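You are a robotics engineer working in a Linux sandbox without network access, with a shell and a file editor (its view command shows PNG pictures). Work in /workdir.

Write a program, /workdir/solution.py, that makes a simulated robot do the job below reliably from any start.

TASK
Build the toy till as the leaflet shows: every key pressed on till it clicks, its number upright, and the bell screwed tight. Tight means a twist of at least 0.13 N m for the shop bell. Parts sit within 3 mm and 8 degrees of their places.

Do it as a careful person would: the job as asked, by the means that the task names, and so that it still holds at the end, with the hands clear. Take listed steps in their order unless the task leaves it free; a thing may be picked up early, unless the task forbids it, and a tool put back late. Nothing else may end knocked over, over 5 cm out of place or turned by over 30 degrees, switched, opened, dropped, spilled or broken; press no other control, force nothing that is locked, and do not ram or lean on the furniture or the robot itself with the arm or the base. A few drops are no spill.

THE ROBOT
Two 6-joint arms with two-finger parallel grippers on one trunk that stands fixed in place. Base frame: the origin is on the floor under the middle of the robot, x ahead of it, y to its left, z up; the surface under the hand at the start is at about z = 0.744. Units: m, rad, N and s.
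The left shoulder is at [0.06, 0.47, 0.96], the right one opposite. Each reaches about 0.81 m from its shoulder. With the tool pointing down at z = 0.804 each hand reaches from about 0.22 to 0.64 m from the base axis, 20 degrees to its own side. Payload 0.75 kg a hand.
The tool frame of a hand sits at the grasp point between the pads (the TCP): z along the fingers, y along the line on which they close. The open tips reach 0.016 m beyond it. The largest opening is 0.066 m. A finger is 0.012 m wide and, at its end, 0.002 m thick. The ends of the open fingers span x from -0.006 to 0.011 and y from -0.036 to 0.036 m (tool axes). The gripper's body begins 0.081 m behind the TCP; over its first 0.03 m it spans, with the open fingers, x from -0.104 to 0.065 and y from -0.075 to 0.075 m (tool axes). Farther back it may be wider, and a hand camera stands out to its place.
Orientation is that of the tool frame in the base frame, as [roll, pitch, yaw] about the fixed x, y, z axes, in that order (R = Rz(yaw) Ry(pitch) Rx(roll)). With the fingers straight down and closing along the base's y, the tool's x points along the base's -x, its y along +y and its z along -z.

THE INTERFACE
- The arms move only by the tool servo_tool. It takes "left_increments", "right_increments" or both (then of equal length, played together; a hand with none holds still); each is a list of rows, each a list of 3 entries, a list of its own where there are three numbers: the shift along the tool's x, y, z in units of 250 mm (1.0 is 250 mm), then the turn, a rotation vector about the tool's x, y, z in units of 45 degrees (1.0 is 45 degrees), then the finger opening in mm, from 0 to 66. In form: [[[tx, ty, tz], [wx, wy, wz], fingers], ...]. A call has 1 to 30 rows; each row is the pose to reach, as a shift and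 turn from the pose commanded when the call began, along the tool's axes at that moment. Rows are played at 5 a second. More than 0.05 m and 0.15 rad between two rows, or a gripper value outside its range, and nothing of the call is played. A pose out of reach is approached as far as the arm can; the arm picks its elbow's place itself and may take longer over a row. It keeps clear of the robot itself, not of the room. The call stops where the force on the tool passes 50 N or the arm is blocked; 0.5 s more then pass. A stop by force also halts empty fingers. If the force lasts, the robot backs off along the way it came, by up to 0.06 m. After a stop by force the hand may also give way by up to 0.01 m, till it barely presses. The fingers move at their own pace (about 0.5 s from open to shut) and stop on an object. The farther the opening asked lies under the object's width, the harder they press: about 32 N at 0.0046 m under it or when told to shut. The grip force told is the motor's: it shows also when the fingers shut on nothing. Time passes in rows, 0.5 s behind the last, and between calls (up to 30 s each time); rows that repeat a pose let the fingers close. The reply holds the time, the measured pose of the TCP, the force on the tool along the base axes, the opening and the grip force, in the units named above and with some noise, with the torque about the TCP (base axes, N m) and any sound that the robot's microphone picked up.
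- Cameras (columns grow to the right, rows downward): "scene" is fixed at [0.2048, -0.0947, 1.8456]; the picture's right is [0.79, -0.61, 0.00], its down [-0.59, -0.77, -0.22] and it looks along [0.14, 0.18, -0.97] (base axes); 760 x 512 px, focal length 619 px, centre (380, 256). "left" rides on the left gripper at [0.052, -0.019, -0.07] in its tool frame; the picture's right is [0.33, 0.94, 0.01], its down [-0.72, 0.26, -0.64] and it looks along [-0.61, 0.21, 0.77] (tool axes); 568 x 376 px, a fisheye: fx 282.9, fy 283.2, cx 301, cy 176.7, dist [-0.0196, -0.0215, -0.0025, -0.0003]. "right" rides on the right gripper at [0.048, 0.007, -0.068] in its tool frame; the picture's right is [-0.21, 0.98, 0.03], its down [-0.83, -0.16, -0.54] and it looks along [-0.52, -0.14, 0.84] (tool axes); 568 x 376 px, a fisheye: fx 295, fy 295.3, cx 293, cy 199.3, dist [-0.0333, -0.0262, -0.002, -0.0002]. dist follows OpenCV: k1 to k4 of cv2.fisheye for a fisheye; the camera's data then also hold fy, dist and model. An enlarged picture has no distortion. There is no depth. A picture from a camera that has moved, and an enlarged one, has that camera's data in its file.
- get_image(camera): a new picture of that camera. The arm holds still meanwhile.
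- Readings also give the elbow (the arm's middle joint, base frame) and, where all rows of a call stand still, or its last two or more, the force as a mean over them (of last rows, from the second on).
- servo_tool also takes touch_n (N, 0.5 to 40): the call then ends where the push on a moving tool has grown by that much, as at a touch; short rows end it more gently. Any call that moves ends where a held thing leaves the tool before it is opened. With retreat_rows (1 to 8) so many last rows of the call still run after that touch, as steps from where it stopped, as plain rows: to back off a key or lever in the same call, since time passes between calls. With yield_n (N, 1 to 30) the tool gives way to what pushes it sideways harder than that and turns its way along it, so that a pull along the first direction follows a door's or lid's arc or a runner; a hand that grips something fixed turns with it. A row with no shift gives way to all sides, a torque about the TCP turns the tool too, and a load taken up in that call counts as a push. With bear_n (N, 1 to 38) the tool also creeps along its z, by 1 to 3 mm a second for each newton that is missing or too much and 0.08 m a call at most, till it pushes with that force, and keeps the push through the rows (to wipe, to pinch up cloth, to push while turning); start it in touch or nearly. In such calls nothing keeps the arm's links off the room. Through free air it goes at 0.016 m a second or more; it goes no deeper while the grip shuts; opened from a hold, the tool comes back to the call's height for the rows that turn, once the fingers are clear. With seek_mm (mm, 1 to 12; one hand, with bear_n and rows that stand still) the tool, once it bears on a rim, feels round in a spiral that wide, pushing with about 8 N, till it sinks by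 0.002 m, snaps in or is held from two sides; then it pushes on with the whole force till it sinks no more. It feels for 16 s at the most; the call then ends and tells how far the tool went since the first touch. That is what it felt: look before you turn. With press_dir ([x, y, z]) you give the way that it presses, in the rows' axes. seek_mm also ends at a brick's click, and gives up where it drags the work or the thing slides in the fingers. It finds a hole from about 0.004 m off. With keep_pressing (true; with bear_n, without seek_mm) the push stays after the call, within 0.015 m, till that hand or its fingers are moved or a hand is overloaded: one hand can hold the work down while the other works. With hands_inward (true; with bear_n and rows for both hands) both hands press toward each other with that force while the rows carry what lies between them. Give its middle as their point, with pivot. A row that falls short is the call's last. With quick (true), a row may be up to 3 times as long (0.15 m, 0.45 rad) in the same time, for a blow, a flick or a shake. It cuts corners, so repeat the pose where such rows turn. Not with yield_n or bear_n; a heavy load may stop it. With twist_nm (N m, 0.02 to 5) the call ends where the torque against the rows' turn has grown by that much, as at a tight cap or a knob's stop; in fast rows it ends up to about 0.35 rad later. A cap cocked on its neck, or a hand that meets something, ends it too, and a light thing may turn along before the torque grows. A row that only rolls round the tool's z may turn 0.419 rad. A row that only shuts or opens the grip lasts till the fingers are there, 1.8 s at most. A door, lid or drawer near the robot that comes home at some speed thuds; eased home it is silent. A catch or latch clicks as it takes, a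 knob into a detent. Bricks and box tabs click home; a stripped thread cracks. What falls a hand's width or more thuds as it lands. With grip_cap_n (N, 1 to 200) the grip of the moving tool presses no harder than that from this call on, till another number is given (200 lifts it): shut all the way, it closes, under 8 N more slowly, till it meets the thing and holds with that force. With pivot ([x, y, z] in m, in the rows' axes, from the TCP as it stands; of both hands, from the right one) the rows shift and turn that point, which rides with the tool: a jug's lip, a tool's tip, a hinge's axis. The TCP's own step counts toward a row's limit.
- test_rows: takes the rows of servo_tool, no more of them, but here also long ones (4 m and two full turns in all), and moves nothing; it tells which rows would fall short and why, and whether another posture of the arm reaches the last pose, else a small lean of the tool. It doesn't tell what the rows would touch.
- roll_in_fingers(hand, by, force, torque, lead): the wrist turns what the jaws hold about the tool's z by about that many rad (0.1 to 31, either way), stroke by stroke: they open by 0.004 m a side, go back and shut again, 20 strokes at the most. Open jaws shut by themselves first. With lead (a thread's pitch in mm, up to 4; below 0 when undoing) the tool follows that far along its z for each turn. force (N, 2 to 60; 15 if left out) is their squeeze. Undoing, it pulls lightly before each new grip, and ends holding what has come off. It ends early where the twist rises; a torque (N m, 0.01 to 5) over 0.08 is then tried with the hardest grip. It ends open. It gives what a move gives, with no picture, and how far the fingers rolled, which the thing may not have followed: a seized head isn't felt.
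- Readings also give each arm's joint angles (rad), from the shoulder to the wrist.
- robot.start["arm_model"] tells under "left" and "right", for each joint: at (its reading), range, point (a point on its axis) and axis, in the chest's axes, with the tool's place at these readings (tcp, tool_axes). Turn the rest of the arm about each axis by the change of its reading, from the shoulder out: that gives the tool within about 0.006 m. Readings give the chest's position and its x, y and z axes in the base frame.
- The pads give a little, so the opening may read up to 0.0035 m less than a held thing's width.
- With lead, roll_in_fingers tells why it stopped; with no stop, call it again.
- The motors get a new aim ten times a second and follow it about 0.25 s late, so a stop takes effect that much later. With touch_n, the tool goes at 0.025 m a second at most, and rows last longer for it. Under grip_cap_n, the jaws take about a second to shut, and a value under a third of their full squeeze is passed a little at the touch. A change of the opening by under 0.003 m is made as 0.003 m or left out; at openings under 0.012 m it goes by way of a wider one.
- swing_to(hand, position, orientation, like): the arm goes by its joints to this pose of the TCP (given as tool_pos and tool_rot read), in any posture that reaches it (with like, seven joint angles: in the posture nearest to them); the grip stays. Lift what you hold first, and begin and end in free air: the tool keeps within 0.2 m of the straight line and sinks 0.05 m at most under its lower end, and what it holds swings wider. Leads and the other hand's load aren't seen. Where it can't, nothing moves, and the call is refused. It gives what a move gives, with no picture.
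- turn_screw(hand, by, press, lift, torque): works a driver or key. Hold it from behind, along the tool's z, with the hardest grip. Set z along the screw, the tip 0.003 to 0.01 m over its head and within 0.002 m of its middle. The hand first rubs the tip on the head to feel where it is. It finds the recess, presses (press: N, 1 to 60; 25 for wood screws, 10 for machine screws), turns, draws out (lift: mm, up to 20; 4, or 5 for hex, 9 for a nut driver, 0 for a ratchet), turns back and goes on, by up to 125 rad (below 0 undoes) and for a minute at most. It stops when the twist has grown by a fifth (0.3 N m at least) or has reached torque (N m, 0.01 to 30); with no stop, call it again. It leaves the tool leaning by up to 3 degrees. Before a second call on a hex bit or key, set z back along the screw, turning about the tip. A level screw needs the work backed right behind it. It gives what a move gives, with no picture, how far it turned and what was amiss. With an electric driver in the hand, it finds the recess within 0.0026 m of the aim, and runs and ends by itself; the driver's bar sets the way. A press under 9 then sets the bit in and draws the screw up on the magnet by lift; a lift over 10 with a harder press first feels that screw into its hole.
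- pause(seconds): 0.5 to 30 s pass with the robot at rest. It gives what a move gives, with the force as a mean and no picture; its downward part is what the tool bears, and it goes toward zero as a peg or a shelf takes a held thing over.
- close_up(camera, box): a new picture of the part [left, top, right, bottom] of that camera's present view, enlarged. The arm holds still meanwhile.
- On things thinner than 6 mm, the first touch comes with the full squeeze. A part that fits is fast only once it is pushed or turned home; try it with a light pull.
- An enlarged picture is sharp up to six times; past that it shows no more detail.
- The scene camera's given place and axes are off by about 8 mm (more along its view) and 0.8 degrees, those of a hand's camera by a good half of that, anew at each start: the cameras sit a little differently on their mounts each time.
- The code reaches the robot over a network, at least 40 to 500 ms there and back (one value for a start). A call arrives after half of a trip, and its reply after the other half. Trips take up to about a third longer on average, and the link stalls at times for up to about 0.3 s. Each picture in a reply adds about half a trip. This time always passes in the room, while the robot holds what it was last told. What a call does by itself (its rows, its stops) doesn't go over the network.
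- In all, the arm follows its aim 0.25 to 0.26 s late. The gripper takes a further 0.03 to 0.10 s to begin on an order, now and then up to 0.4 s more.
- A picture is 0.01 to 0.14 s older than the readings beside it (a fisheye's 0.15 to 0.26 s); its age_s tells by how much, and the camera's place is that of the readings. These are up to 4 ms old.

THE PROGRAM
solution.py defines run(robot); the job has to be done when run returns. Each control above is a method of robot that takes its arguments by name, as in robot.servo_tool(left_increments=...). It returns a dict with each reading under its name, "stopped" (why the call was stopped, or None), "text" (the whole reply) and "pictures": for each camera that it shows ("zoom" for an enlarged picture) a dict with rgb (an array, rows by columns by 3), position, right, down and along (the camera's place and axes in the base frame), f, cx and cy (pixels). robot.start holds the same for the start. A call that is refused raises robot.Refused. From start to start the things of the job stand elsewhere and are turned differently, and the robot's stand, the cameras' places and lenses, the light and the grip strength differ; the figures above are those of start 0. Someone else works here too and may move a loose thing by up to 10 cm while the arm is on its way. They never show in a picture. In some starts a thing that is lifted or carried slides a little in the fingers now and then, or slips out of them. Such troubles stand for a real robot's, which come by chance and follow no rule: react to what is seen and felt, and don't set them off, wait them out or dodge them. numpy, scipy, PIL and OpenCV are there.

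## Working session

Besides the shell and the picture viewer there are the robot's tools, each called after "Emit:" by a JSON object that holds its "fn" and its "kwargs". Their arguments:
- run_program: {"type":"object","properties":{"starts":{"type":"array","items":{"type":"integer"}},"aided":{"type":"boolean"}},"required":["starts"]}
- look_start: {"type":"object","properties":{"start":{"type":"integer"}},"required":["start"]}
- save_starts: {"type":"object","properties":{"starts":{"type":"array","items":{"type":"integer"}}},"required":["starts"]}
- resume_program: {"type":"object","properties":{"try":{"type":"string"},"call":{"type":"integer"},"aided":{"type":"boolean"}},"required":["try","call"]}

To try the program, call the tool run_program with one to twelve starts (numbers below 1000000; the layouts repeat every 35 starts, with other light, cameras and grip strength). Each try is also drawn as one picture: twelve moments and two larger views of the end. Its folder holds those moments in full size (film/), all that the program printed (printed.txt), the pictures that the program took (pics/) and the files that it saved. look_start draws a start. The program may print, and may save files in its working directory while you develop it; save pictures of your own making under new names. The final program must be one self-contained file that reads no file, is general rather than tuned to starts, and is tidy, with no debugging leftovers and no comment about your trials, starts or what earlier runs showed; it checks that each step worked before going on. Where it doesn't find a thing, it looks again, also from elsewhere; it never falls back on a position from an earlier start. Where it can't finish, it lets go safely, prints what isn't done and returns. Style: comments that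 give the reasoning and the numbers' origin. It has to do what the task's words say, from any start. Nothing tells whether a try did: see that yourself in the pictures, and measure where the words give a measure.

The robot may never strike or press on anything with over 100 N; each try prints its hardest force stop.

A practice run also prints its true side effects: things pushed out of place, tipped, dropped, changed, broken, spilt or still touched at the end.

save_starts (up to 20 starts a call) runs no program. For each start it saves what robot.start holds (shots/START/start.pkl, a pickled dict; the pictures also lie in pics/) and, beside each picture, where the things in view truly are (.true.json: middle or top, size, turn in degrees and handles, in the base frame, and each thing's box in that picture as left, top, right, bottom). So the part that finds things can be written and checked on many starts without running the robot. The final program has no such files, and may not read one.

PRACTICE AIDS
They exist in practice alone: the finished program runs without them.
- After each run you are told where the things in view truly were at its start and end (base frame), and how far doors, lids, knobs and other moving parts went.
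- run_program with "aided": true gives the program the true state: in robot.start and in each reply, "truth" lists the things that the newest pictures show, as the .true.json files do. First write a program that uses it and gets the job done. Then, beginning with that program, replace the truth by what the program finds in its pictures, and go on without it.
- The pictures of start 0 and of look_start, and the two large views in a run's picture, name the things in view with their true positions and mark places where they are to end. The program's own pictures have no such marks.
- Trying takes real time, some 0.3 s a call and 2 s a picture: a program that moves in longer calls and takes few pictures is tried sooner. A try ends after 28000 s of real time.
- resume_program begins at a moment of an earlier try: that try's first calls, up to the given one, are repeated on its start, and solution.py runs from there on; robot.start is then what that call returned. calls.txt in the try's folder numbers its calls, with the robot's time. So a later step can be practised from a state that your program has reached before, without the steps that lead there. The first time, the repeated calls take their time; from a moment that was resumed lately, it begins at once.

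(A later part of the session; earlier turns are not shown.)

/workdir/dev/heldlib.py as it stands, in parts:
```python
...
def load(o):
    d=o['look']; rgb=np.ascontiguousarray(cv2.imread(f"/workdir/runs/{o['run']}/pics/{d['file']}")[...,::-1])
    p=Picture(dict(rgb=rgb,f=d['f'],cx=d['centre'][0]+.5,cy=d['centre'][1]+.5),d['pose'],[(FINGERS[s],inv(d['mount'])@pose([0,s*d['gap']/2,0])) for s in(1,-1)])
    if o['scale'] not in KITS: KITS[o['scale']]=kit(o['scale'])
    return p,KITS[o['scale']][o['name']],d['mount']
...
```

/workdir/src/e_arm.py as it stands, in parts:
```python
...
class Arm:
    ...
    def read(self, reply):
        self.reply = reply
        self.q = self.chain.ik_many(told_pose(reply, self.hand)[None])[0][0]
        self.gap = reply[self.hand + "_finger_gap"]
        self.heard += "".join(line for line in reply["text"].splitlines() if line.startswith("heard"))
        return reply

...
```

```bash
cd /workdir && cat src/e_arm.py; cat src/b_parts.py
```

```text
# ---------------------------------------------------------------- moving an arm

OPEN = 66 * MM
REST = np.array([0, -0.35, 1.95, 0, 1.35, 0])        # folded up over its own side, clear of the other arm
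STIFFNESS = np.array([43, 265, 227, 78, 37, 20])     # of the joints, in N m per rad
DOWN = np.diag([-1.0, 1, -1])        # fingers down, camera on the robot's side


class Arm:
    """Drives one arm in joint space. q is where the motors are; adding the offsets gives the true angles."""

    def __init__(self, robot, hand):
        self.robot, self.hand, self.chain = robot, hand, Chain(robot.start, hand)
        self.heard, self.other = "", None            # the sounds of its calls; the other arm
        self.read(robot.start)
        self.aim, self.aim_known, self.opening = self.q.copy(), False, OPEN
        self.part = self.held = None                 # what it holds, and that part's pose in the tool's frame
        self.span, self.origin = 0.0, None           # the fingers' gap when they took it, and where it lay
        self.load = 0.0                              # the weight borne, in N
        # A joint rests short of its aim by sag * lever + friction * direction + drift (rad); all are learnt on the way.
        self.habit = np.array([[0, 5, 0], [42, 12, 0], [38, 6.5, 0], [0, 2.7, 0], [0, 2.2, 0], [0, 3.5, 0]]) * 1e-3
        self.doubt = np.array([np.diag([s, f, 0]) for s, f in zip([0, 12, 12, 10, 10, 0], [2, 4, 3, 1.5, 1.5, 2])]) ** 2 * 1e-6

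    def read(self, reply):
        self.reply = reply
        self.q = self.chain.ik_many(told_pose(reply, self.hand)[None])[0][0]
        self.gap = reply[self.hand + "_finger_gap"]
        self.heard += "".join(line for line in reply["text"].splitlines() if line.startswith("heard"))
        return reply

    @property
    def angles(self):
        return self.q + self.chain.offsets

    @property
    def tool(self):
        return self.chain.fk(self.angles)

    @property
    def holding(self):
        return self.part is not None and self.gap > self.span / 2

    def hull(self, opening):
        """Points on the fingers, the gripper and its camera, in the tool's frame."""
        finger = FINGER_POINTS + [0, opening / 2, 0]
        return np.vstack([finger, finger * [1, -1, 1], GRIPPER_POINTS, CAMERA_POINTS + self.chain.mount[:3, 3]])

    def near(self, T):
        """Joint angles for the pose; where it is out of reach, for one drawn back toward the rest pose."""
        step = step_to(T, self.chain.fk(np.r_[self.chain.ik_many(T[None])[0][0, 0], REST[1:]])) * [1, 1, 1, 0, 0, 0]
        angles, ok = self.chain.ik_many(np.array([nudge(T, step * s) for s in np.linspace(0, 0.5, 26)]), -4 * MM)
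        return angles[ok.argmax()].clip(LOW - 0.02, HIGH + 0.02)

    def strain(self, poses, spare):
        """How ill each tool pose suits the arm: 0 is easy; infinite where it, or 4 cm over it, is out of reach."""
        q, ok = self.chain.ik_many(poses, spare)
        above = poses.copy()
        above[:, 2, 3] += 0.04
        ok &= self.chain.ik_many(above, spare - 2 * MM)[1]
        straightness = (0.48 / np.maximum(q[:, 2] - self.chain.crank, 0.1)) ** 4          # a stretched arm aims badly
        return np.where(ok, np.sum(((2 * q - LOW - HIGH) / (HIGH - LOW)) ** 6, 1) * 0.5 + 0.02 * q[:, 5] ** 2 + straightness, np.inf)

    def levers(self, q):
        """How fast the arm's weight, taken to sit in the wrist, rises with each joint (m per rad)."""
        return self.chain.jacobian(q, apply(self.chain.fk(q), [0, 0, -0.13]))[2]

    def lead(self, q, direction):
        lead = self.habit[:, 0] * self.levers(q) + self.habit[:, 1] * direction + self.habit[:, 2]
        return lead + self.load * self.chain.jacobian(q)[2] / STIFFNESS if self.load else lead

    def beyond(self, force):
        """How far past their angles the soft joints must be aimed for the fingertips to press with this force."""
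        return self.chain.jacobian(self.angles, apply(self.tool, FINGERTIP))[:3].T @ force / STIFFNESS

    def learn(self, direction):
        """One step of a Kalman filter for each joint that has moved freely in a known direction."""
        features = np.c_[self.levers(self.q), direction, np.ones(6)]
        fading = np.array([1, 1, 0.85])
        for j in np.flatnonzero(np.abs(direction) > 0.99):
            self.habit[j] *= fading
            self.doubt[j] = self.doubt[j] * np.outer(fading, fading) + np.diag([0.0003, 0.0002, 0.0016]) ** 2
            gain = self.doubt[j] @ features[j]
            gain /= features[j] @ gain + 0.003 ** 2
            self.habit[j] += gain * np.clip(self.aim[j] - self.q[j] - self.habit[j] @ features[j], -0.012, 0.012)
            self.doubt[j] -= np.outer(gain, features[j] @ self.doubt[j])

    def rows(self, aims):
        back = inv(self.chain.fk(self.aim))
        steps = [back @ self.chain.fk(aim) for aim in aims]
        return [[list(D[:3, 3] / 0.25), list(turn_of(D) / (45 * DEG)), float(self.opening / MM)] for D in steps]

    def play(self, aims, **options):
        """Sends joint aims as rows, in calls that turn less than half a turn. Tells why it stopped, if it did."""
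        pairs, aims = zip([self.aim, *aims], aims), []
        for a, b in pairs:                           # a row may go 0.05 m and 0.15 rad, a quick one three times as far
            step = step_to(self.chain.fk(a), self.chain.fk(b)) / (3 if options.get("quick") else 1)
            aims += list(np.linspace(a, b, 2 + int(max(norm(step[:3]) / 0.045, norm(step[3:]) / 0.14)))[1:])
        while aims:
            turned = np.cumsum(np.abs(np.diff([self.aim] + aims[:30], axis=0)).sum(1))
            count = max(1, np.searchsorted(turned, 3.0))
            part, aims = aims[:count], aims[count:]
            reply = self.read(self.robot.servo_tool(**{self.hand + "_increments": self.rows(part)}, **options))
            self.aim = np.array(part[-1])
            self.aim_known &= "out of reach" not in reply["text"]
            if reply["stopped"]:
                self.lose_aim()
                return reply["stopped"]
        return None

    def lose_aim(self):
        """After a stop the robot has changed both arms' aims by itself; the next swing sets one anew."""
        for arm in (self, self.other):
            arm.aim, arm.aim_known = arm.q + arm.lead(arm.q, 0), False

    def check(self, stopped):
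        if stopped:
            raise Trouble(f"the {self.hand} arm was stopped: {stopped}")

    def swing(self, angles):
        q = angles - self.chain.offsets
        aim = q + self.lead(q, np.clip((q - self.q) / 0.005, -1, 1))
        T = self.chain.fk(aim)
        try:
            reply = self.read(self.robot.swing_to(
                hand=self.hand, position=list(T[:3, 3]), like=list(np.insert(aim * self.chain.sign, 2, 0)),
                orientation=list(Rotation.from_matrix(T[:3, :3]).as_euler("xyz"))))
        except self.robot.Refused:
            self.check(self.follow([[angles]], 0.1))
            return
        self.aim, self.aim_known = aim, True
        if reply["stopped"]:
            self.lose_aim()

    def paced(self, qs, speed):
        """Motor angles, row by row, along a path: at up to speed m/s, easing in and out, and resting at its end."""
        tools = [self.chain.fk(q) for q in qs]
        steps = np.array([step_to(A, B) for A, B in zip(tools, tools[1:])])
        turned = np.maximum(norm(steps[:, 3:]), np.abs(np.diff(qs, axis=0)).max(1))
        way = np.r_[0, np.cumsum(np.maximum(norm(steps[:, :3]), 0.18 * turned) + 1e-9)]
        count = int(np.ceil(way[-1] / (0.2 * speed))) + 2
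        pace = np.minimum(1, np.minimum(np.arange(1, count + 1) / 2, (np.arange(count, 0, -1) - 0.5) / 3))
        marks = way[-1] * np.r_[np.cumsum(pace) / pace.sum(), 1]
        return np.array([np.interp(marks, way, column) for column in qs.T]).T

    def follow(self, legs, speed=0.3, learn=True, push=None, **options):
        """Goes along legs, each a list of true joint angles, leading sag and friction.

        With push, a force in N, the fingertips then press with that force for a moment and ease off again.
        """
        aims, first, last, direction = [], self.q, self.q, np.zeros(6)
        for leg in legs:
            first, qs = last, np.vstack([last, leg - self.chain.offsets])
            if leg is legs[-1] or np.ptp(qs, axis=0).max() > 0.005:
                for q in self.paced(qs, speed):
                    direction, last = np.clip(direction + (q - last) / 0.002, -1, 1), q
                    aims.append(q + self.lead(q, direction))
        if push is not None:
            aims += [aims[-1] + self.beyond(push) * share for share in (0.35, 0.7, 1, 1, 0.4, 0, 0)]
        stopped = self.play(aims, quick=speed > 0.1, **options)
        if learn and push is None and not stopped and self.aim_known and not self.load:
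            self.learn(direction * (np.abs(last - first) > 0.015))
        return stopped

    def line(self, T, speed=0.1, **options):
        """Takes the tool straight to the true pose T."""
        step = step_to(self.tool, T)
        shares = np.linspace(0, 1, 2 + int(norm(step[:3]) / 0.01))[1:]
        angles, ok = self.chain.ik_many(np.array([nudge(self.tool, step * s) for s in shares]), -4 * MM)
        if not ok.all():
            raise Trouble(f"the {self.hand} hand can't reach that far")
        return self.follow([angles], speed, **options)

    def rise(self, by, speed=0.08):
        """Draws the tool straight up, as far as the arm's reach allows."""
        self.check(self.follow([[self.near(raised(self.tool, dz)) for dz in np.linspace(0, by, 6)[1:]]], speed))

    def trim(self, T):
        """One small move of those joints that are off the true pose T; the others rest in the middle of their friction."""
        miss = self.chain.ik_many(T[None])[0][0] - self.angles
        if np.abs(miss).max() > 0.5:
            raise Trouble(f"the {self.hand} hand is far from where it should be")
        effect = np.abs(miss) * np.maximum(norm(self.chain.jacobian(self.q)[:3].T), 0.05)
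        direction = np.sign(miss) * (effect > 0.4 * MM)
        aim = self.q + miss * np.abs(direction) + self.lead(self.q, direction)
        self.check(self.play([self.aim + (aim - self.aim) * s for s in (0.65, 1, 1)]))
        self.learn(direction)

    def grip(self, opening, rows=1, **options):
        self.opening = float(np.clip(opening, 0, OPEN))
        return self.play([self.aim] * rows, **options)

    def fingers(self):
        """The fingers as bodies in the camera's frame."""
        return [(FINGERS[side], inv(self.chain.mount) @ pose([0, side * self.gap / 2, 0])) for side in (1, -1)]

    def look(self, points):
        """An enlarged picture that holds these points of the room, as far as the camera sees them."""
        lens, size = self.chain.lens, np.array(self.chain.frame_size)
        seen = apply(inv(self.tool @ self.chain.mount), points)
        angle = np.minimum(np.arctan2(norm(seen[:, :2]), seen[:, 2]), 52 * DEG)
        bent = angle * (1 + angle[:, None] ** [2, 4, 6, 8] @ lens["dist"])
        px = unit(seen[:, :2] + 1e-9) * bent[:, None] * lens["f"] + [lens["cx"], lens["cy"]]
        low, high = np.clip(px.min(0), 0, size - 60), np.clip(px.max(0), 60, size)
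        box = [int(v) for v in (*low, *np.maximum(high, low + 60))]
        data = self.robot.close_up(camera=self.hand, box=box)["pictures"]["zoom"]
        self.q = self.chain.ik_many((told_camera(data) @ inv(self.chain.told_mount))[None])[0][0]
        return Picture(data, self.tool @ self.chain.mount, self.fingers())

    def look_at(self, point, radius):
        camera = self.tool @ self.chain.mount
        across = np.linalg.svd([point - camera[:3, 3]])[2][1:]
        return self.look(point + circle(radius, 0, count=12)[:, :2] @ across)


# The printed signs as pen strokes: x,y in mm on the key's top, strokes parted by semicolons.
STROKES = {
    "0": "0,5 2,4 3,1 3,-1 2,-4 0,-5 -2,-4 -3,-1 -3,1 -2,4 0,5; -4,-7.3 4,-7.3",
    "1": "-2,3 0,5 0,-5; -2,-5 2,-5",
    "2": "-3,3 -2,5 1,5 3,3 2,0 -2,-3 -3,-5 3,-5",
    "3": "-3,3 -1,5 1,5 3,3 2,1 0,0 2,-1 3,-3 1,-5 -1,-5 -3,-3",
    "4": "2,-5 2,5 1,5 -3.5,-2.7 3.5,-2.7",
    "5": "2.5,5 -2,5 -3,0 0,1 2,0 3,-2 2,-4.5 0,-5 -3,-4",
    "6": "3,4 1,5 -1,5 -3,1 -3,-2 -1,-5 1,-5 3,-2 2,1 -1,1 -3,-1; -4,-7.3 4,-7.3",
    "7": "-3,5 3,5 0,-1 -1,-5",
    "8": "0,0 2,1 3,3 1,5 -1,5 -3,3 -2,1 2,-1 3,-3 1,-5 -1,-5 -3,-3 -2,-1 0,0; -4,-7.3 4,-7.3",
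    "9": "-3,-4 -1,-5 1,-5 3,-1 3,2 1,5 -1,5 -3,2 -2,-1 1,-1 3,1; -4,-7.3 4,-7.3",
    "total": "-4.5,2.6 4.5,2.6; -4.5,-2.6 4.5,-2.6",
}
GROOVE = 3.7                                         # mm over a key's middle, where its cap begins
X, Y, Z = np.eye(3)


def sign_image(name):
    """The sign at 2 px a mm, 18 mm square."""
    image = np.zeros((144, 144), np.float32)
    for stroke in STROKES[name].split(";"):
        points = np.array([pair.split(",") for pair in stroke.split()], float)
        cv2.polylines(image, [np.int32(points * 8 + 72)], False, 1, 10 if points[0, 1] < -7 else 16)
    return cv2.GaussianBlur(cv2.resize(image, (36, 36), interpolation=cv2.INTER_AREA), (0, 0), 0.8)


SIGNS = {name: sign_image(name) for name in STROKES}
SIGNS["socket"] = cv2.GaussianBlur(np.pad(np.ones((18, 18), np.float32), 9), (0, 0), 0.8)        # the 9 mm hole in a key's underside


def turns(axis, count, flip=None):
    """Equal turns about an axis; with flip, each also after a half turn about that other axis."""
    flips = [np.eye(3)] if flip is None else [np.eye(3), turn(flip * np.pi)]
    return np.array([pose(R=turn(axis * 2 * np.pi * k / count) @ F) for F in flips for k in range(count)])


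class Part:
    """One piece of the kit: its shape, how it is held, where it belongs, and where it is.

    grips: (point, closing axis, width, how far the fingertips pass the point), in mm;
    twins: turns that leave it as good as it was; lookalikes: turns that leave its outline as it was;
    rests: the ways it can lie, as (turn, the yaw after which that repeats), the usual one first.
    """

    def __init__(self, name, colour, scale, solids, place, grips, rests, twins=turns(Z, 1), lookalikes=turns(Z, 1)):
        self.name, self.colour, self.scale = name, colour, scale
        self.solids = [solid.resized(scale) for solid in solids]
        self.points = np.vstack([solid.points for solid in self.solids])
        self.points = self.points[ConvexHull(self.points).vertices]
        self.middle = (self.points.min(0) + self.points.max(0)) / 2
        self.radius = norm(self.points - self.middle).max()
        self.place = pose(np.array(place) * MM * scale)
        self.twins, self.lookalikes = twins, lookalikes
        # A grasp is the tool's pose in the part's frame: each grip from every side, but no two that twins make alike.
        self.grasps, self.widths = np.zeros((0, 4, 4)), []
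        for (point, axis, width, beyond), way, angle in itertools.product(grips, (1, -1), np.arange(0, 360, 7.5)):
            R = turn(axis * angle * DEG) @ np.c_[np.cross(way * axis, -Z if axis[2] == 0 else Y), way * axis, -Z if axis[2] == 0 else Y]
            tip = FINGERTIP * [name != "bell", 1, 1]             # the bell has to turn on the wrist's own axis
            grasp = pose((point + R[:, 2] * beyond) * MM * scale - R @ tip, R)
            if not np.any(np.abs((twins @ grasp)[:, None] - self.grasps).max((2, 3)) < 1e-6):
                self.grasps, self.widths = np.r_[self.grasps, [grasp]], np.r_[self.widths, width * MM * scale]
        self.rests = [(pose([0, 0, -(self.points @ R[2]).min()], R), period * DEG) for R, period in rests]
        self.done = self.clicked = False
        self.tried = []                              # the tool's poses at failed attempts; the next had better come from another side
        self.lose()

    def lose(self):
        """pose: where it is; score: how good that sighting was; on: the rack or the till, if it rides on one."""
        self.pose, self.score, self.on = None, 0.0, None

    def __str__(self):
        return f"key {self.name}" if self.name in STEMS else f"{self.name} coin" if self.name in SLOTS else self.name


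def kit(scale):
    """The till, the rack in which the coins come, and then the pieces in the leaflet's order."""
    level, on_side, on_end = np.eye(3), Rx(90 * DEG), Ry(90 * DEG)
    parts = [Part("till", "red", scale, TILL, (0, 0, 0),
                  [((*STEMS[name], 55), axis, 8.75, 3) for name, axis in (("total", X), ("9", X), ("9", Y), ("6", X), ("6", Y))],
                  [(level, 360)]),
             Part("rack", "wood", scale, [block("wood", 151.3, 41.4, 0, 13, 3, bevel=0.5)], (0, 0, 0), [], [(level, 180)])]

    shape = [block("yellow", 150, 112, 3, 34, 5.5), block("yellow", 150, 112, 2, 3, 1.5), block(None, 146, 108, 0, 2),
             lathed("blue", ((8.15, -61), (8.85, -65), (9.05, -72.5), (8.15, -75.5), (6.75, -78)), 1, (0, 0, 18)),
             lathed("blue", ((6.4, -56), (8.15, -61)), 1, (0, 0, 18), False)]           # the knob's root is lost in shade
    shape += [block("shade", 45.5, 103.2, 34, 34.02, 0, x) for x in (-48.85, 0, 48.85)]
    grips = [((0, y, 20), X, 51.8, 4) for y in (-24, -12, 0)]                           # across both dividers
    grips += [((x, y, 22), Y, 4, 3) for x, y in ((-49, -54), (49, -54), (0, 54))]       # by the front or back wall
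    grips += [((x, 0, 22), X, 3, 3) for x in (-73.3, 73.3)]                             # by a side wall
    parts.append(Part("drawer", "yellow", scale, shape, (0, -24.7, SILL), grips, [(level, 360)], lookalikes=turns(Z, 2)))

    dome = [(17 * np.cos(a), 5.5 + 9.3 * np.sin(a)) for a in np.linspace(0, 1.4, 6)]
    shape = [lathed("chrome", ((17, -7), (17, 5.5))), lathed("chrome", dome, edges=False),
             lathed("chrome", ((2.5, 14.5), (3.1, 20), (2, 21.4)), edges=False)]
    parts.append(Part("bell", "chrome", scale, shape, (*STUD, 65.4), [((0, 0, 0), Y, 34, 3.5)], [(level, 1)], turns(Z, 24)))

    for name in [*"".join(KEY_ROWS), "total"]:
        colour = "green" if name == "total" else "blue" if name in "789" else "yellow" if name in "456" else "grey"
        shape = [block(colour, 20.85, 56.85 if name == "total" else 20.85, -7.5, 7.5, 2.85, bevel=1)]
        common = name, colour, scale, shape, (*STEMS[name], DECK + 7.5)
        if name == "total":
            parts.append(Part(*common, [((0, 0, 0), X, 21, 3.5), ((0, 0, 0), Y, 57, 3.5)], [(level, 180), (on_end, 180)],
                              turns(Z, 2), turns(Z, 2, X)))
        else:
            parts.append(Part(*common, [((0, 0, 0), axis, 21, 3.5) for axis in (X, Y)], [(level, 90), (on_side, 180)],
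                              lookalikes=turns(Z, 4, X)))

    for name, colour in (("brown", "brown"), ("silver", "grey"), ("gold", "brown")):
        y, r = SLOTS[name][0], SLOTS[name][1] / 2
        shape = [lathed(colour, ((r - 0.7, -2.5), (r, -1.8), (r, 1.8), (r - 0.7, 2.5)), 1)]
        # By its faces; or, to stand a flat coin up, by its rim with the corners of fingers that lean 45 degrees.
        grips = [((0, 0, 0), Y, 5, -2.5), ((0, 4.2, 0), X, 2 * r, 5)]
        parts.append(Part(name, colour, scale, shape, (80, y, DECK + r), grips, [(on_side, 1), (level, 180)], turns(Y, 48, Z)))

    shape = [lathed("grey", ((15.8, -16), (15.8, 16)), 0), lathed("blue", ((3, -28), (3.9, -27), (3.9, 27), (3, 28)), 0)]
    parts.append(Part("roll", "grey", scale, shape, (*FORKS, 70.6), [((0, 0, 0), Y, 31.6, 7)], [(level, 180)], turns(X, 2, Z)))

    shape = [Solid("grey", ring(19, 19, -21.4, 1), ring(22, 22, -19.9, 1.8), ring(22, 22, 17.3, 1.8), ring(19, 19, 18.8, 1)),
             block("grey", 14, 14, -33, -21.4), block("grey", 14, 14, 18.8, 33, bevel=2)]
    parts.append(Part("post", "grey", scale, shape, (*SOCKET, SOCKET_TOP + 21.4), [((0, 0, 3), Y, 22, 6)],
                      [(level, 90), (on_side, 360)], turns(Z, 4)))

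    shape = [block("blue", 84, 24, -20, 20, 3, bevel=1.5)]
    parts.append(Part("display", "blue", scale, shape, (*SOCKET, SOCKET_TOP + 60.2), [((0, 0, 0), Y, 24, 3), ((0, 0, 0), Z, 40, 3)],
                      [(level, 180), (on_side, 180), (on_end, 180)], lookalikes=turns(Z, 2, X)))
    return {part.name: part for part in parts}
```

```bash
cd /workdir && cat runs/065_start547/printed.txt; sed -n 395,470p runs/065_start547/calls.txt | cut -c1-220; grep -n "STEMS\|STUD\|SLOTS\|FORKS\|SOCKET\|DECK =" src/b_models.py | head -20
```

```text
the till is not seen where it was
bell: tightened with 0.20 N m
no hand can take the brown coin from where it lies
no hand can take the brown coin from where it lies
no hand can take the brown coin from where it lies
no hand can take the brown coin from where it lies
no hand can take the brown coin from where it lies
Stopped: no hand can take the brown coin from where it lies. Not done: brown coin, silver coin, gold coin, roll, post, display
395 538.8 s servo_tool
396 541.2 s servo_tool
397 544.1 s servo_tool
398 544.3 s close_up
399 544.7 s close_up
400 546.4 s servo_tool
401 547.7 s servo_tool
402 548.9 s servo_tool
403 550.7 s servo_tool
404 551.8 s servo_tool
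405 555.7 s servo_tool
406 558.4 s servo_tool
407 561.1 s servo_tool
408 563.7 s servo_tool
409 566.4 s servo_tool
410 569.1 s servo_tool
411 570.2 s servo_tool
412 571.5 s servo_tool
413 574.0 s servo_tool
414 576.9 s servo_tool
415 577.0 s close_up
416 577.5 s close_up
417 579.1 s servo_tool
418 580.4 s servo_tool
419 581.7 s servo_tool
420 582.7 s servo_tool
421 586.2 s servo_tool
422 588.9 s servo_tool
423 591.6 s servo_tool
424 594.3 s servo_tool
425 597.0 s servo_tool
426 601.4 s servo_tool
427 602.5 s servo_tool
428 603.6 s servo_tool
429 604.7 s servo_tool
430 605.8 s servo_tool
431 606.8 s servo_tool
432 607.9 s servo_tool
433 609.0 s servo_tool
434 610.1 s servo_tool
435 611.2 s servo_tool
436 612.9 s servo_tool
437 615.0 s servo_tool
438 615.1 s close_up
439 616.4 s servo_tool
440 618.5 s servo_tool
441 619.4 s swing_to
442 621.8 s servo_tool
443 624.1 s servo_tool
444 624.3 s close_up
445 627.7 s servo_tool
446 627.9 s close_up
447 628.2 s close_up
448 628.6 s close_up
449 630.9 s servo_tool
450 633.4 s servo_tool
451 633.6 s close_up
452 634.0 s close_up
453 636.3 s servo_tool
454 637.5 s servo_tool
455 638.8 s servo_tool
456 640.6 s servo_tool
457 641.7 s servo_tool
458 642.8 s servo_tool
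459 643.9 s servo_tool
460 644.9 s servo_tool
461 646.0 s servo_tool
462 647.1 s servo_tool
463 648.2 s servo_tool
464 649.3 s servo_tool
465 650.3 s servo_tool
466 651.4 s servo_tool
467 652.5 s servo_tool
468 653.6 s servo_tool
469 654.7 s servo_tool
470 655.7 s servo_tool
63:DECK, STEM_TOP, SLOT_TOP, SOCKET_TOP, STUD_TOP, FORK_TOP, SILL = 50.0, 58.1, 61.45, 63.5, 71.0, 77.6, 6.0
65:STEMS = {name: ((-84, -48, -12, 26)[column], 13.9 - 36 * row)
67:STEMS["total"] = (26, -4.1)
68:SLOTS = {"brown": (-64.1, 26), "silver": (-34.1, 30), "gold": (-4.1, 34)}     # y, and the coin's diameter
69:SOCKET, STUD, FORKS = (-48, 59.9), (10, 57.9), (78, 51.9)
75:    solids += [block("dark", 8.75, 35.65 if name == "total" else 8.75, DECK, STEM_TOP, 0, *at) for name, at in STEMS.items()]
76:    solids += [block("dark", size + 0.7, 5.63, SLOT_TOP, SLOT_TOP + 0.02, 0, 80, y) for y, size in SLOTS.values()]
77:    solids += [block("red", 4, 27, 49.8, FORK_TOP, 0, FORKS[0] + dx, FORKS[1], False) for dx in (-20, 20)]
79:                     block("red", 26, 26, 49.8, SOCKET_TOP, 3, *SOCKET, False), block(None, 9, 9, 49.8, STUD_TOP, 3, *STUD)]
```

```bash
cd /workdir && cat dev/build.sh dev/n.sh; ls dev; ls runs | tail -30; grep -h "tighten" runs/061_start294/printed.txt | head -40
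```

```text
#!/bin/bash
# usage: dev/build.sh [experiment.py]  -> solution.py with the dev harness
cd /workdir; cat src/[a-z]_*.py $1 dev/devtail.py > solution.py; python3 -c "import solution"
#!/bin/bash
# dev/n.sh RUN [lo hi] : with a range all notes, else a digest
for f in /workdir/runs/${1/_/_start}*/notes.txt; do
[ -n "$2" ] && [[ $f != */${1/_/_start}/* ]] && continue
if [ -n "$2" ]; then awk -v a=$2 -v b=$3 '{n=substr($1,2)+0; if(n>=a&&n<=b)print}' $f | grep -v -e judge -e CHECKP | cut -c1-200 | sed 's/ [0-9]*s / /; s/-0 /0 /g'
else echo "== $(basename $(dirname $f))"; python3 /workdir/dev/digest.py $f; fi; done
ba.py
base0.py
bells.pkl
build.sh
cal.pkl
cal.py
cat.py
common.py
devtail.py
diffs.py
digest.py
ends.py
final.py
fit_fing.py
fit_parts.py
fit_till.py
forces.py
held_eval.py
held_lib.py
held_set.py
heldlib.py
heldset.py
joints.py
kin0.py
knob.py
knob2.py
ld.py
margin.py
mont.py
n.sh
ortho.py
pos.py
raw.py
show.py
sub.py
t_bell.py
t_find.py
t_held.py
t_plan.py
t_plan2.py
t_tow.py
tillobs.pkl
061_start371
061_start380
061_start393
061_start411
061_start425
062_start500
062_start501
062_start502
062_start503
062_start504
062_start505
062_start506
062_start507
063_start506
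064_start508
064_start509
064_start510
064_start511
064_start512
064_start513
064_start514
064_start541
065_start515
065_start516
065_start517
065_start518
065_start519
065_start520
065_start521
065_start547
bell: tightened with 0.26 N m
```

```bash
cd /workdir && cat > /tmp/tw.py <<'E'
import glob,re
for f in sorted(glob.glob('runs/0[4-6]*/notes.txt')):
    L=open(f).read().splitlines()
    out=[]
    for i,l in enumerate(L):
        if ' tighten ' in l and (i+1<len(L) and ' tighten ' not in L[i+1]):
            j=i
            while ' tighten ' in L[j-1]: j-=1
            first=L[j].split('tighten')[1]
            nxt=[m for m in L[i+1:i+4] if 'see_till' in m][:1]
            out.append((i-j+1,first.strip(),nxt[0].split('see_till')[1].strip() if nxt else None))
    if out: print(f.split('/')[1],out)
E
python3 /tmp/tw.py | cut -c1-170 | tail -120; cat dev/devtail.py
```

```text
040_start101 [(10, '[-0.08] 0.09', '0.97 [-1.2 1.5 0.6 0.72 -0.3 -28.3]')]
040_start102 [(12, '[-0.22] 0.1', '0.97 [-0.07 -0.58 -0.21 -3.7 0.19 -6.8]')]
040_start105 [(65, '[-0.04] 0.09', '0.97 [0.12 0.18 0.03 -3.1 3.8 -5.7]')]
040_start107 [(11, '[-0.05] 0.1', '0.98 [-0.38 -0.38 -0.34 -7.6 7.2 1.1]')]
040_start109 [(7, '[-0.24] 0.11', '0.99 [-0.03 0.22 0.53 -5.8 6.8 -9.3]')]
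040_start110 [(6, '[-0.06] 0.09', '0.99 [-0.47 -0.49 0.17 -7.1 7.9 -3.6]')]
040_start111 [(33, '[-0.1] 0.1', '0.96 [0.15 0.54 0.11 1.7 -3.4 -0.79]')]
040_start134 [(10, '[0.01] 0.1', '0.99 [-0.24 -0.11 0.14 0.29 6.4 -2.6]')]
042_start102 [(8, '[-0.12] 0.09', '0.96 [-0.48 -0.99 0.4 -7.3 2.5 -9.4]')]
045_start114 [(8, '[-0.23] 0.09', '1 [0.49 0.89 0.07 -1.6 4.9 -16.2]')]
045_start116 [(9, '[-0.16] 0.12', '0.97 [-0.22 -0.01 -0.14 1.4 -0.05 -0.63]')]
045_start119 [(7, '[-0.1] 0.12', '0.93 [-0.45 -0.4 -0.01 -3.3 8.2 -1.1]')]
045_start120 [(4, '[0.24] 0.12', '1 [-0.07 -0.61 0.23 -5.1 7.6 -1.8]')]
045_start121 [(10, '[-0.15] 0.11', '0.92 [-0.77 0.02 0.28 -0.33 8.5 -2.4]')]
045_start122 [(39, '[-0.03] 0.12', '0.95 [-0.54 -0.35 -0.11 -5.9 6.4 -1.5]')]
045_start125 [(9, '[-0.13] 0.12', '0.98 [0.08 -0.17 -0.26 -0.71 0.54 -0.93]')]
046_start115 [(13, '[-0.03] 0.1', '0.94 [-1.5 0.91 -0.08 -4.4 2.9 -54.4]')]
046_start117 [(4, '[0.33] 0.08', '1 [-0.38 -0.32 -0.05 -4.4 4.6 -0.3]')]
046_start118 [(8, '[-0.01] 0.1', '0.98 [-0.32 -0.36 0.09 -6.5 6.2 2]')]
046_start123 [(7, '[-0.03] 0.07', '0.96 [-0.86 0.08 -0.04 -3.3 1.9 -8.1]')]
046_start127 [(22, '[-0.01] 0.1', '0.96 [-9 4.2 1.5 -0.11 0.74 -192]')]
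046_start128 [(9, '[0.02] 0.1', '0.9 [-0.54 0.41 0.19 -4.6 0.28 -19.5]')]
046_start129 [(11, '[-0.18] 0.14', '0.98 [-0.5 0.1 0.15 -2.8 5.5 -0.45]')]
046_start159 [(13, '[-0.04] 0.1', '0.99 [-0.89 -0.23 0.15 -3.1 7.6 -23.6]')]
047_start138 [(8, '[0.08] 0.13', '0.97 [-0 0.35 0.16 1.6 -1.8 -1.8]')]
047_start139 [(14, '[-0.2] 0.1', '0.94 [-1.5 1 -0.07 0.55 5.4 -24.1]')]
047_start141 [(14, '[-0.08] 0.12', '0.98 [0.33 -1.4 1 -18.8 15.1 -3.6]')]
047_start143 [(8, '[-0.14] 0.12', '1 [0.5 2.1 0.53 4 4.4 -21.8]')]
047_start147 [(14, '[-0.17] 0.13', '0.98 [-0.39 -0.14 0.43 -3.6 7.8 -0.16]')]
047_start167 [(21, '[-0.19] 0.08', '0.98 [-0.45 -0.16 -0.03 -7.4 7 0.25]')]
047_start168 [(8, '[-0.27] 0.14', '0.97 [0.48 0.09 0.45 0.76 -1.5 4.3]')]
047_start183 [(14, '[-0.04] 0.1', '0.94 [0.35 -0.09 -0.05 4.9 0.34 -0.94]')]
048_start1050 [(6, '[-0.04] 0.07', '0.96 [-0.18 0.54 -0.17 0.88 5.4 -3.4]')]
048_start2067 [(11, '[-0.03] 0.1', '0.96 [-0.38 -0.73 -0.44 -8.5 6.7 -0.26]')]
048_start3084 [(9, '[-0.02] 0.13', '0.99 [-0.14 0.03 0.52 -8.1 6.5 -3.5]')]
048_start4100 [(8, '[-0.15] 0.11', '0.99 [-0.16 -0.31 0.11 -6.8 7.9 -2.4]')]
048_start5136 [(11, '[-0.24] 0.12', '0.98 [0.03 0.15 0.53 -4 1.7 -7.5]')]
048_start6151 [(10, '[-0.2] 0.09', '1 [-0.18 0 0.4 -3 7.5 -1.4]')]
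048_start7170 [(5, '[0.29] 0.11', '0.93 [0.23 0.66 -0.3 -0.8 0.84 -3.6]')]
048_start8186 [(8, '[-0.17] 0.12', '0.93 [-0.62 0.46 0.8 2.4 1.7 -2.5]')]
052_start223 [(10, '[-0.01] 0.08', '0.98 [0.09 0.15 0.28 -5.8 1.8 1.8]')]
053_start223 [(8, '[-0.01] 0.13', '0.99 [1 -1.1 0.17 -3.8 0.86 -10.5]')]
054_start226 [(9, '[-0.05] 0.12', '0.94 [-0.46 0.6 0.18 -3.5 3 0.55]')]
054_start239 [(16, '[-0.06] 0.09', '0.99 [0.78 1 0.29 -1.2 2.8 -9.7]')]
054_start240 [(17, '[-0.09] 0.13', '0.95 [-5.7 2.6 0.2 -2.4 0.57 -119]')]
054_start241 [(9, '[-0.24] 0.11', '0.95 [0.43 0.86 0.6 3.5 -3.1 -2.8]')]
054_start242 [(8, '[-0.27] 0.1', '0.96 [-0.9 -2.4 0.01 -9.8 5.1 -21.6]')]
054_start243 [(74, '[0.01] 0.12', '0.96 [0.05 0.05 -0.07 0.35 -0.24 -3.7]')]
054_start258 [(25, '[-0.24] 0.1', '0.98 [-0.21 0.13 0.24 -4.8 2.7 0.8]')]
054_start260 [(9, '[-0.19] 0.1', '0.99 [0.14 -0 0.22 -3 0.99 -0.82]')]
056_start220 [(8, '[-0.3] 0.1', '0.92 [-0.21 0.3 0.01 -2.8 3.8 -0.53]')]
056_start231 [(11, '[-0.02] 0.08', '0.99 [0.43 0.2 1.5 5.5 2.5 -10.9]')]
056_start232 [(8, '[-0.13] 0.12', '0.95 [-2 2.4 0.23 0.89 0.89 -39.9]')]
057_start237 [(10, '[0.02] 0.1', '0.99 [0.05 -0.67 -0.1 -4.2 0.04 -3.9]')]
057_start238 [(9, '[-0.09] 0.12', '0.97 [-0.13 0.11 0.36 -6.7 3.5 2.5]')]
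057_start251 [(7, '[-0.1] 0.09', '0.97 [-0.42 -0.72 -0.23 -5.1 4.9 0.27]')]
057_start255 [(29, '[0.02] 0.09', '0.9 [0.17 0.06 0.09 -5 3.2 -1.5]')]
057_start256 [(17, '[-0.15] 0.12', '0.99 [-0.29 -0.32 0.06 -3.1 1.9 0.3]')]
057_start263 [(41, '[-0.17] 0.12', '0.98 [-0.41 -0.14 1.4 -4.5 4.7 0.62]')]
057_start266 [(7, '[-0.11] 0.08', '1 [1.2 0.41 0.18 -4.9 0.21 -12]')]
057_start278 [(13, '[-0.17] 0.13', '0.99 [-0.15 -0.12 0.09 -3.2 0.21 0.36]')]
060_start292 [(6, '[0.07] 0.1', '0.99 [0.13 -0.34 -0.04 -3.5 4.1 -1.5]')]
060_start294 [(14, '[0.06] 0.11', '0.94 [-0.92 1.4 -0.04 -4.1 2.6 -31.9]')]
060_start295 [(9, '[-0.17] 0.12', '1 [-0.46 -0.45 0.43 -12.9 7.7 -7.3]')]
060_start309 [(9, '[0.02] 0.11', '0.98 [-0.13 -0.37 0.21 -4.7 8.7 -4.2]')]
060_start323 [(7, '[-0.17] 0.1', '0.94 [0.16 -0.22 0.66 0.48 -0.24 -5.5]')]
060_start329 [(14, '[0.04] 0.12', '0.96 [-2.1 1.1 -0.04 -5.3 1.3 -33.3]')]
060_start336 [(9, '[-0.23] 0.07', '1 [0.29 -0.13 0.08 -5.8 3.5 -0.8]')]
060_start344 [(12, '[-0.02] 0.1', '0.99 [0.33 0.09 0.02 -1 3.1 -2.5]')]
061_start294 [(11, '[-0.12] 0.11', '0.93 [0.11 0.46 0.09 -3.7 4 -0.73]')]
061_start357 [(9, '[-0.02] 0.13', '0.97 [-0.45 -0.76 -0.04 -10.9 2.8 5]')]
061_start364 [(9, '[-0.12] 0.11', '0.95 [-0.15 0.24 0.26 -4.3 -0.57 -6.8]')]
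061_start371 [(14, '[-0.17] 0.06', '0.99 [0.43 0.31 0.17 5.6 5.9 -5.2]')]
061_start380 [(5, '[0.15] 0.12', '0.9 [-0.04 0.17 0.33 1.1 2.2 -0.72]')]
061_start393 [(12, '[-0.17] 0.1', '0.94 [0.41 0.03 0.97 -2.5 -2.1 0.67]')]
061_start411 [(8, '[0] 0.11', '0.98 [-1.6 0.27 0.58 -6.7 8.9 -15.3]')]
061_start425 [(8, '[-0.09] 0.09', '1 [-0.52 -1.6 1.2 -8.7 6 -26.4]')]

# ======== development harness (never part of the final program)
import pickle as _pk, time as _tm, os as _os, traceback as _tb
_ST={'n':0,'t':0,'fits':0}
def _fmt(v):
    if isinstance(v,np.ndarray) and v.shape==(4,4): return '<%.1f %.1f %.1f y%.1f t%.1f>'%(*(v[:3,3]*1e3),yaw_of(v)/DEG if v[2,2]>-0.5 else np.arctan2(v[1,0],v[0,0])/DEG,np.arccos(np.clip(v[2,2],-1,1))/DEG)
    if isinstance(v,(np.ndarray,list,tuple)): return '['+' '.join(_fmt(x) for x in v)+']'
    if isinstance(v,(float,np.floating)): return '%.3g'%v if abs(v)>=10 else '%.2g'%round(v,2)
    return str(v)
def note(*a):
    with open('notes.txt','a') as f: print('#%d %.0fs'%(_ST['n'],_ST['t']),*[_fmt(v) for v in a],file=f)
class _Rec:
    def __init__(s,r): s._r=r; s.start=r.start; s.Refused=r.Refused
    def __getattr__(s,name):
        def call(**k):
            r=getattr(s._r,name)(**k); _ST['n']+=1; _ST['t']=r.get('t',_ST['t'])
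            with open('calls.pkl','ab') as f: _pk.dump((_ST['n'],name,k,{a:b for a,b in r.items() if a!='pictures'}),f)
            extra=[l for l in r['text'].split('\n') if not l.startswith(('t:','left_','right_','chest','left joints','right joints','stops so far'))]
            if name not in('close_up','get_image','test_rows') and (extra or r['stopped']): note('  REPLY',name,extra)
            return r
        return call
_look=Arm.look
def _look2(self,points):
    pic=_look(self,points); pic.n=_ST['n']
    d={k:v for k,v in pic.__dict__.items() if k in('pose','f','centre','n')}
    d.update(hand=self.hand,q=self.q,gap=self.gap,mount=self.chain.mount,file=max((f for f in _os.listdir('pics') if f.endswith('zoom.png')),key=lambda f:int(f.split('_')[0])) if _os.path.isdir('pics') and any(f.endswith('zoom.png') for f in _os.listdir('pics')) else None)
    if d['file'] is None: d['png']=cv2.imencode('.png',pic.rgb)[1]
    with open('looks.pkl','ab') as f: _pk.dump(d,f)
    return pic
Arm.look=_look2
_fit=fit_shape; _outline=outline
def outline(*a):
    r=_outline(*a); _ST['outline']=r[0]; return r
def fit_shape(pic,solids,*a,**k):
    fit=_fit(pic,solids,*a,**k)
    if fit.share and hasattr(pic,'n'):
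        pts=_ST['outline']
        with open('fits.pkl','ab') as f: _pk.dump((pic.n,len(solids),fit.share,fit.T,pic.pixels(apply(fit.T,pts)).astype(np.float16),np.ones(len(pts),bool)),f)
    return fit
def _state(cell):
    return dict(cell={k:v for k,v in cell.__dict__.items() if k not in('robot','arms','parts')},start=_ST['start'],
        arms={h:({k:(v.name if k=='part' and v else v) for k,v in a.__dict__.items() if k not in('robot','chain','reply','other')},a.chain.__dict__) for h,a in cell.arms.items()},
        parts={n:{**{k:getattr(p,k) for k in('pose','score','clicked','done')},'on':p.on and p.on.name} for n,p in cell.parts.items()})
def checkpoint(cell,tag):
    import zlib
    _os.makedirs('cp',exist_ok=True); open('cp/%d.pkl'%_ST['n'],'wb').write(zlib.compress(_pk.dumps(_state(cell)),1)); note('CHECKPOINT',tag)
def restore(cls,robot,path):
    import zlib
    d=_pk.loads(zlib.decompress(open(path,'rb').read())); st=d['start']; now=robot.start; robot.start=_ST['start']=st
    for p in st['pictures'].values(): p['rgb']=np.zeros(p['shape'],np.uint8)
    c=cls(robot); c.__dict__.update(d['cell']); c.parts=kit(c.scale); _ST['n']=int(path.split('/')[-1][:-4])
    if c.towers is None:
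        lab=cv2.connectedComponents(np.uint8(c.clutter>c.table+MM))[1]; size=np.sqrt(np.bincount(lab.ravel()))[lab]*CELL
        c.towers=cv2.dilate(np.float32(c.table+0.28*(c.clutter>c.table+0.1)*(size>0.12)),disc(0.012))
    for n,v in d['parts'].items(): c.parts[n].__dict__.update(v); c.parts[n].on=c.parts.get(v.get('on'))
    for h,(a,ch) in d['arms'].items():
        c.arms[h].__dict__.update(a); c.arms[h].chain.__dict__.update(ch); c.arms[h].part=c.parts.get(a['part'])
        if a['habit'].shape[1]==2: c.arms[h].habit=np.pad(a['habit'],((0,0),(0,1))); c.arms[h].doubt=np.pad(a['doubt'],((0,0),(0,1),(0,1)))
    for p in st['pictures'].values(): del p['rgb']
    if 'left_tool_pos' in now:
        for a in c.arms.values(): a.read(now)
    return c
_run=run
def run(robot):
    t0=_tm.time(); c0=_tm.process_time()
    _ST['start']={**robot.start,'pictures':{c:{**{k:v for k,v in p.items() if k!='rgb'},'shape':p['rgb'].shape} for c,p in robot.start['pictures'].items()}}
    try: _run(_Rec(robot))
    except Exception: note(_tb.format_exc()); print('EXC',_tb.format_exc()[-100:])
    import resource; print('real %.0f s, cpu %.0f s, %d MB'%(_tm.time()-t0,_tm.process_time()-c0,resource.getrusage(0).ru_maxrss/1024))
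```

```bash
cd /workdir && cat > /tmp/tw2.py <<'E'
import sys,pickle,numpy as np
def stream(p):
    with open(p,'rb') as f:
        while True:
            try: yield pickle.load(f)
            except EOFError: return
for run in sys.argv[1:]:
    C=list(stream(f'runs/{run}/calls.pkl'))
    idx=[i for i,c in enumerate(C) if c[2].get('twist_nm')]
    print(run)
    lo=idx[-1]-8
    for c in C[lo:idx[-1]+26]:
        n,name,k,r=c
        if name!='servo_tool': continue
        h='left' if 'left_increments' in k else 'right'
        print(n,'%.1f'%r['t'],k.get('twist_nm',''),len(k[h+'_increments']),'F',r[h+'_contact_force'],'T',r[h+'_wrist_torque'],'q6',r[h+'_joint angles'][-1],'gap',r[h+'_finger_gap'],(r['stopped'] or '')[:60])
E
python3 /tmp/tw2.py 046_start127 054_start240
```

```text
046_start127
722 1061.8  4 F [6.0, 8.3, -3.2] T [0.05, 0.05, 0.1] q6 -2.719 gap 0.0458 
723 1063.0  2 F [6.0, 9.0, -0.1] T [-0.02, 0.13, 0.02] q6 -2.714 gap 0.03 
724 1064.1  2 F [1.1, 1.7, 5.8] T [0.0, 0.05, 0.04] q6 -2.714 gap 0.03 
725 1068.4 0.12 10 F [-1.0, -1.8, 6.7] T [0.04, 0.0, 0.09] q6 -1.819 gap 0.03 
726 1071.1 0.12 10 F [0.6, 0.7, 7.0] T [-0.23, 0.07, 0.13] q6 -0.927 gap 0.03 
727 1073.8 0.12 10 F [-3.0, -3.5, 6.4] T [0.09, -0.11, 0.12] q6 -0.023 gap 0.03 
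728 1076.5 0.12 10 F [-3.1, -2.7, 6.1] T [0.24, -0.16, 0.11] q6 0.876 gap 0.03 
729 1079.3 0.12 10 F [1.2, 2.3, 4.9] T [-0.08, 0.07, 0.17] q6 1.775 gap 0.03 
730 1080.9 0.12 10 F [-1.3, -1.9, 2.5] T [0.12, -0.03, -0.19] q6 2.087 gap 0.03 stopped in row 5 (right hand): the torque grew by the amount
731 1082.0  2 F [-0.2, 0.0, 9.9] T [-0.02, 0.02, -0.19] q6 2.08 gap 0.03 
732 1083.1  2 F [0.2, 0.3, 9.9] T [-0.01, -0.01, -0.01] q6 2.079 gap 0.03 
733 1084.2  2 F [-0.9, -0.6, 9.9] T [-0.02, 0.1, 0.02] q6 2.079 gap 0.03 
734 1085.3  2 F [-0.6, -0.5, 10.0] T [0.01, 0.07, 0.21] q6 2.079 gap 0.03 
735 1086.5  2 F [-1.0, 0.0, 9.8] T [0.01, 0.04, 0.15] q6 2.079 gap 0.03 
736 1087.6  2 F [-2.3, -3.9, 9.7] T [0.08, 0.06, 0.23] q6 2.086 gap 0.03 
737 1088.7  2 F [-2.3, -3.9, 10.3] T [0.07, 0.02, 0.23] q6 2.091 gap 0.03 
738 1089.8  2 F [-2.5, -2.8, 10.6] T [0.05, 0.02, 0.2] q6 2.098 gap 0.03 
739 1090.9  2 F [-1.6, -3.3, 10.1] T [0.08, -0.01, 0.18] q6 2.098 gap 0.03 
740 1092.0  2 F [-2.2, -3.4, 9.7] T [0.07, -0.01, 0.21] q6 2.103 gap 0.03 
741 1093.1  2 F [-1.8, -4.6, 10.4] T [0.08, -0.01, 0.24] q6 2.108 gap 0.03 
742 1094.2  2 F [-2.2, -3.9, 9.9] T [0.06, 0.01, 0.2] q6 2.114 gap 0.03 
743 1095.3  2 F [-2.4, -3.2, 10.0] T [0.08, -0.06, 0.24] q6 2.121 gap 0.03 
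744 1096.4  2 F [-2.8, -3.7, 9.8] T [0.09, 0.02, 0.22] q6 2.126 gap 0.03 
745 1097.5  2 F [-2.2, -2.6, 9.1] T [0.09, -0.02, 0.22] q6 2.133 gap 0.03 
746 1098.6  2 F [-2.7, -3.2, 10.4] T [0.08, -0.05, 0.21] q6 2.138 gap 0.03 
747 1099.7  2 F [-1.8, -3.1, 9.4] T [0.11, -0.05, 0.21] q6 2.138 gap 0.03 
748 1100.8  2 F [-2.9, -4.0, 9.8] T [0.11, -0.01, 0.2] q6 2.143 gap 0.03 
749 1101.9  2 F [-2.2, -3.3, 10.2] T [0.09, -0.03, 0.22] q6 2.149 gap 0.03 
750 1103.0  2 F [-2.0, -3.7, 10.1] T [0.1, 0.0, 0.2] q6 2.155 gap 0.03 
751 1104.1  2 F [-1.9, -2.9, 8.9] T [0.11, -0.01, 0.24] q6 2.159 gap 0.03 
752 1105.2  2 F [-1.3, -3.7, 9.7] T [0.06, 0.04, 0.35] q6 2.159 gap 0.03 
753 1106.3  2 F [-2.3, -3.6, 10.6] T [0.15, 0.13, 0.56] q6 2.162 gap 0.03 
754 1107.5  2 F [-1.2, -1.1, 2.3] T [0.11, 0.35, 0.33] q6 2.168 gap 0.03 
755 1108.8  2 F [-4.0, -6.0, 0.1] T [0.1, 0.0, 0.07] q6 2.182 gap 0.0451 
054_start240
446 557.1  9 F [2.1, 2.8, -2.1] T [0.02, 0.09, -0.09] q6 0.089 gap 0.0461 
447 559.9  11 F [1.5, 3.0, -1.8] T [0.08, -0.04, -0.08] q6 -2.615 gap 0.0461 
450 561.7  4 F [5.7, 9.2, -1.5] T [-0.05, 0.05, -0.09] q6 -2.616 gap 0.0461 
451 562.9  3 F [0.3, 0.1, -3.7] T [-0.03, 0.14, -0.03] q6 -2.616 gap 0.0461 
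452 564.1  2 F [2.0, 3.4, 0.0] T [-0.1, 0.13, 0.06] q6 -2.616 gap 0.0309 
453 565.0  2 F [2.4, 3.9, 7.7] T [0.13, -0.13, -0.02] q6 -2.616 gap 0.0309 
454 566.2 0.12 10 F [-0.4, 2.1, 2.6] T [0.08, -0.04, -0.26] q6 -2.512 gap 0.0307 stopped in row 3 (right hand): the torque grew by the amount
455 567.2  2 F [0.6, 2.7, 10.3] T [0.02, 0.03, -0.24] q6 -2.515 gap 0.0307 
456 568.2  2 F [1.2, 2.3, 9.7] T [0.03, 0.01, -0.09] q6 -2.515 gap 0.0307 
457 569.2  2 F [2.9, 5.4, 11.7] T [0.02, 0.06, -0.13] q6 -2.515 gap 0.0307 
458 570.2  2 F [3.0, 4.9, 11.3] T [-0.01, 0.05, 0.06] q6 -2.515 gap 0.0307 
459 571.1  2 F [3.1, 4.0, 11.2] T [0.07, 0.05, 0.24] q6 -2.513 gap 0.0307 
460 572.1  2 F [2.3, 3.5, 11.4] T [0.02, 0.01, 0.24] q6 -2.512 gap 0.0307 
461 573.1  2 F [3.4, 4.8, 11.5] T [0.04, 0.04, 0.27] q6 -2.51 gap 0.0307 
462 574.1  2 F [3.3, 4.2, 11.7] T [0.07, 0.01, 0.28] q6 -2.499 gap 0.0307 
463 575.1  2 F [2.6, 2.9, 10.6] T [0.07, 0.04, 0.27] q6 -2.499 gap 0.0307 
464 576.1  2 F [0.6, 0.9, 10.2] T [0.2, -0.03, 0.26] q6 -2.487 gap 0.0307 
465 577.0  2 F [0.8, 0.7, 9.9] T [0.16, -0.02, 0.31] q6 -2.487 gap 0.0307 
466 578.0  2 F [0.8, 0.6, 10.3] T [0.17, -0.02, 0.23] q6 -2.48 gap 0.0307 
467 579.0  2 F [2.5, 1.7, 10.2] T [0.18, -0.02, 0.29] q6 -2.477 gap 0.0307 
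468 580.0  2 F [0.4, 1.8, 11.0] T [0.18, 0.01, 0.3] q6 -2.471 gap 0.0307 
469 581.0  2 F [3.3, 4.9, 11.2] T [0.07, 0.1, 0.25] q6 -2.468 gap 0.0307 
470 582.0  2 F [2.8, 3.5, 11.4] T [0.1, 0.04, 0.35] q6 -2.459 gap 0.0307 
471 583.0  2 F [2.9, 4.3, 9.8] T [0.05, 0.04, 0.33] q6 -2.459 gap 0.0307 
472 584.0  2 F [3.3, 2.8, 10.6] T [0.08, 0.14, 0.44] q6 -2.456 gap 0.0307 
473 585.0  2 F [0.0, -0.1, 2.9] T [0.17, 0.06, 0.43] q6 -2.456 gap 0.0307 
474 586.0  2 F [-0.1, -0.2, -0.6] T [0.02, 0.08, 0.09] q6 -2.445 gap 0.0467 
475 588.0  7 F [-0.3, 0.2, -4.2] T [0.11, 0.0, -0.07] q6 -2.456 gap 0.0467 
```

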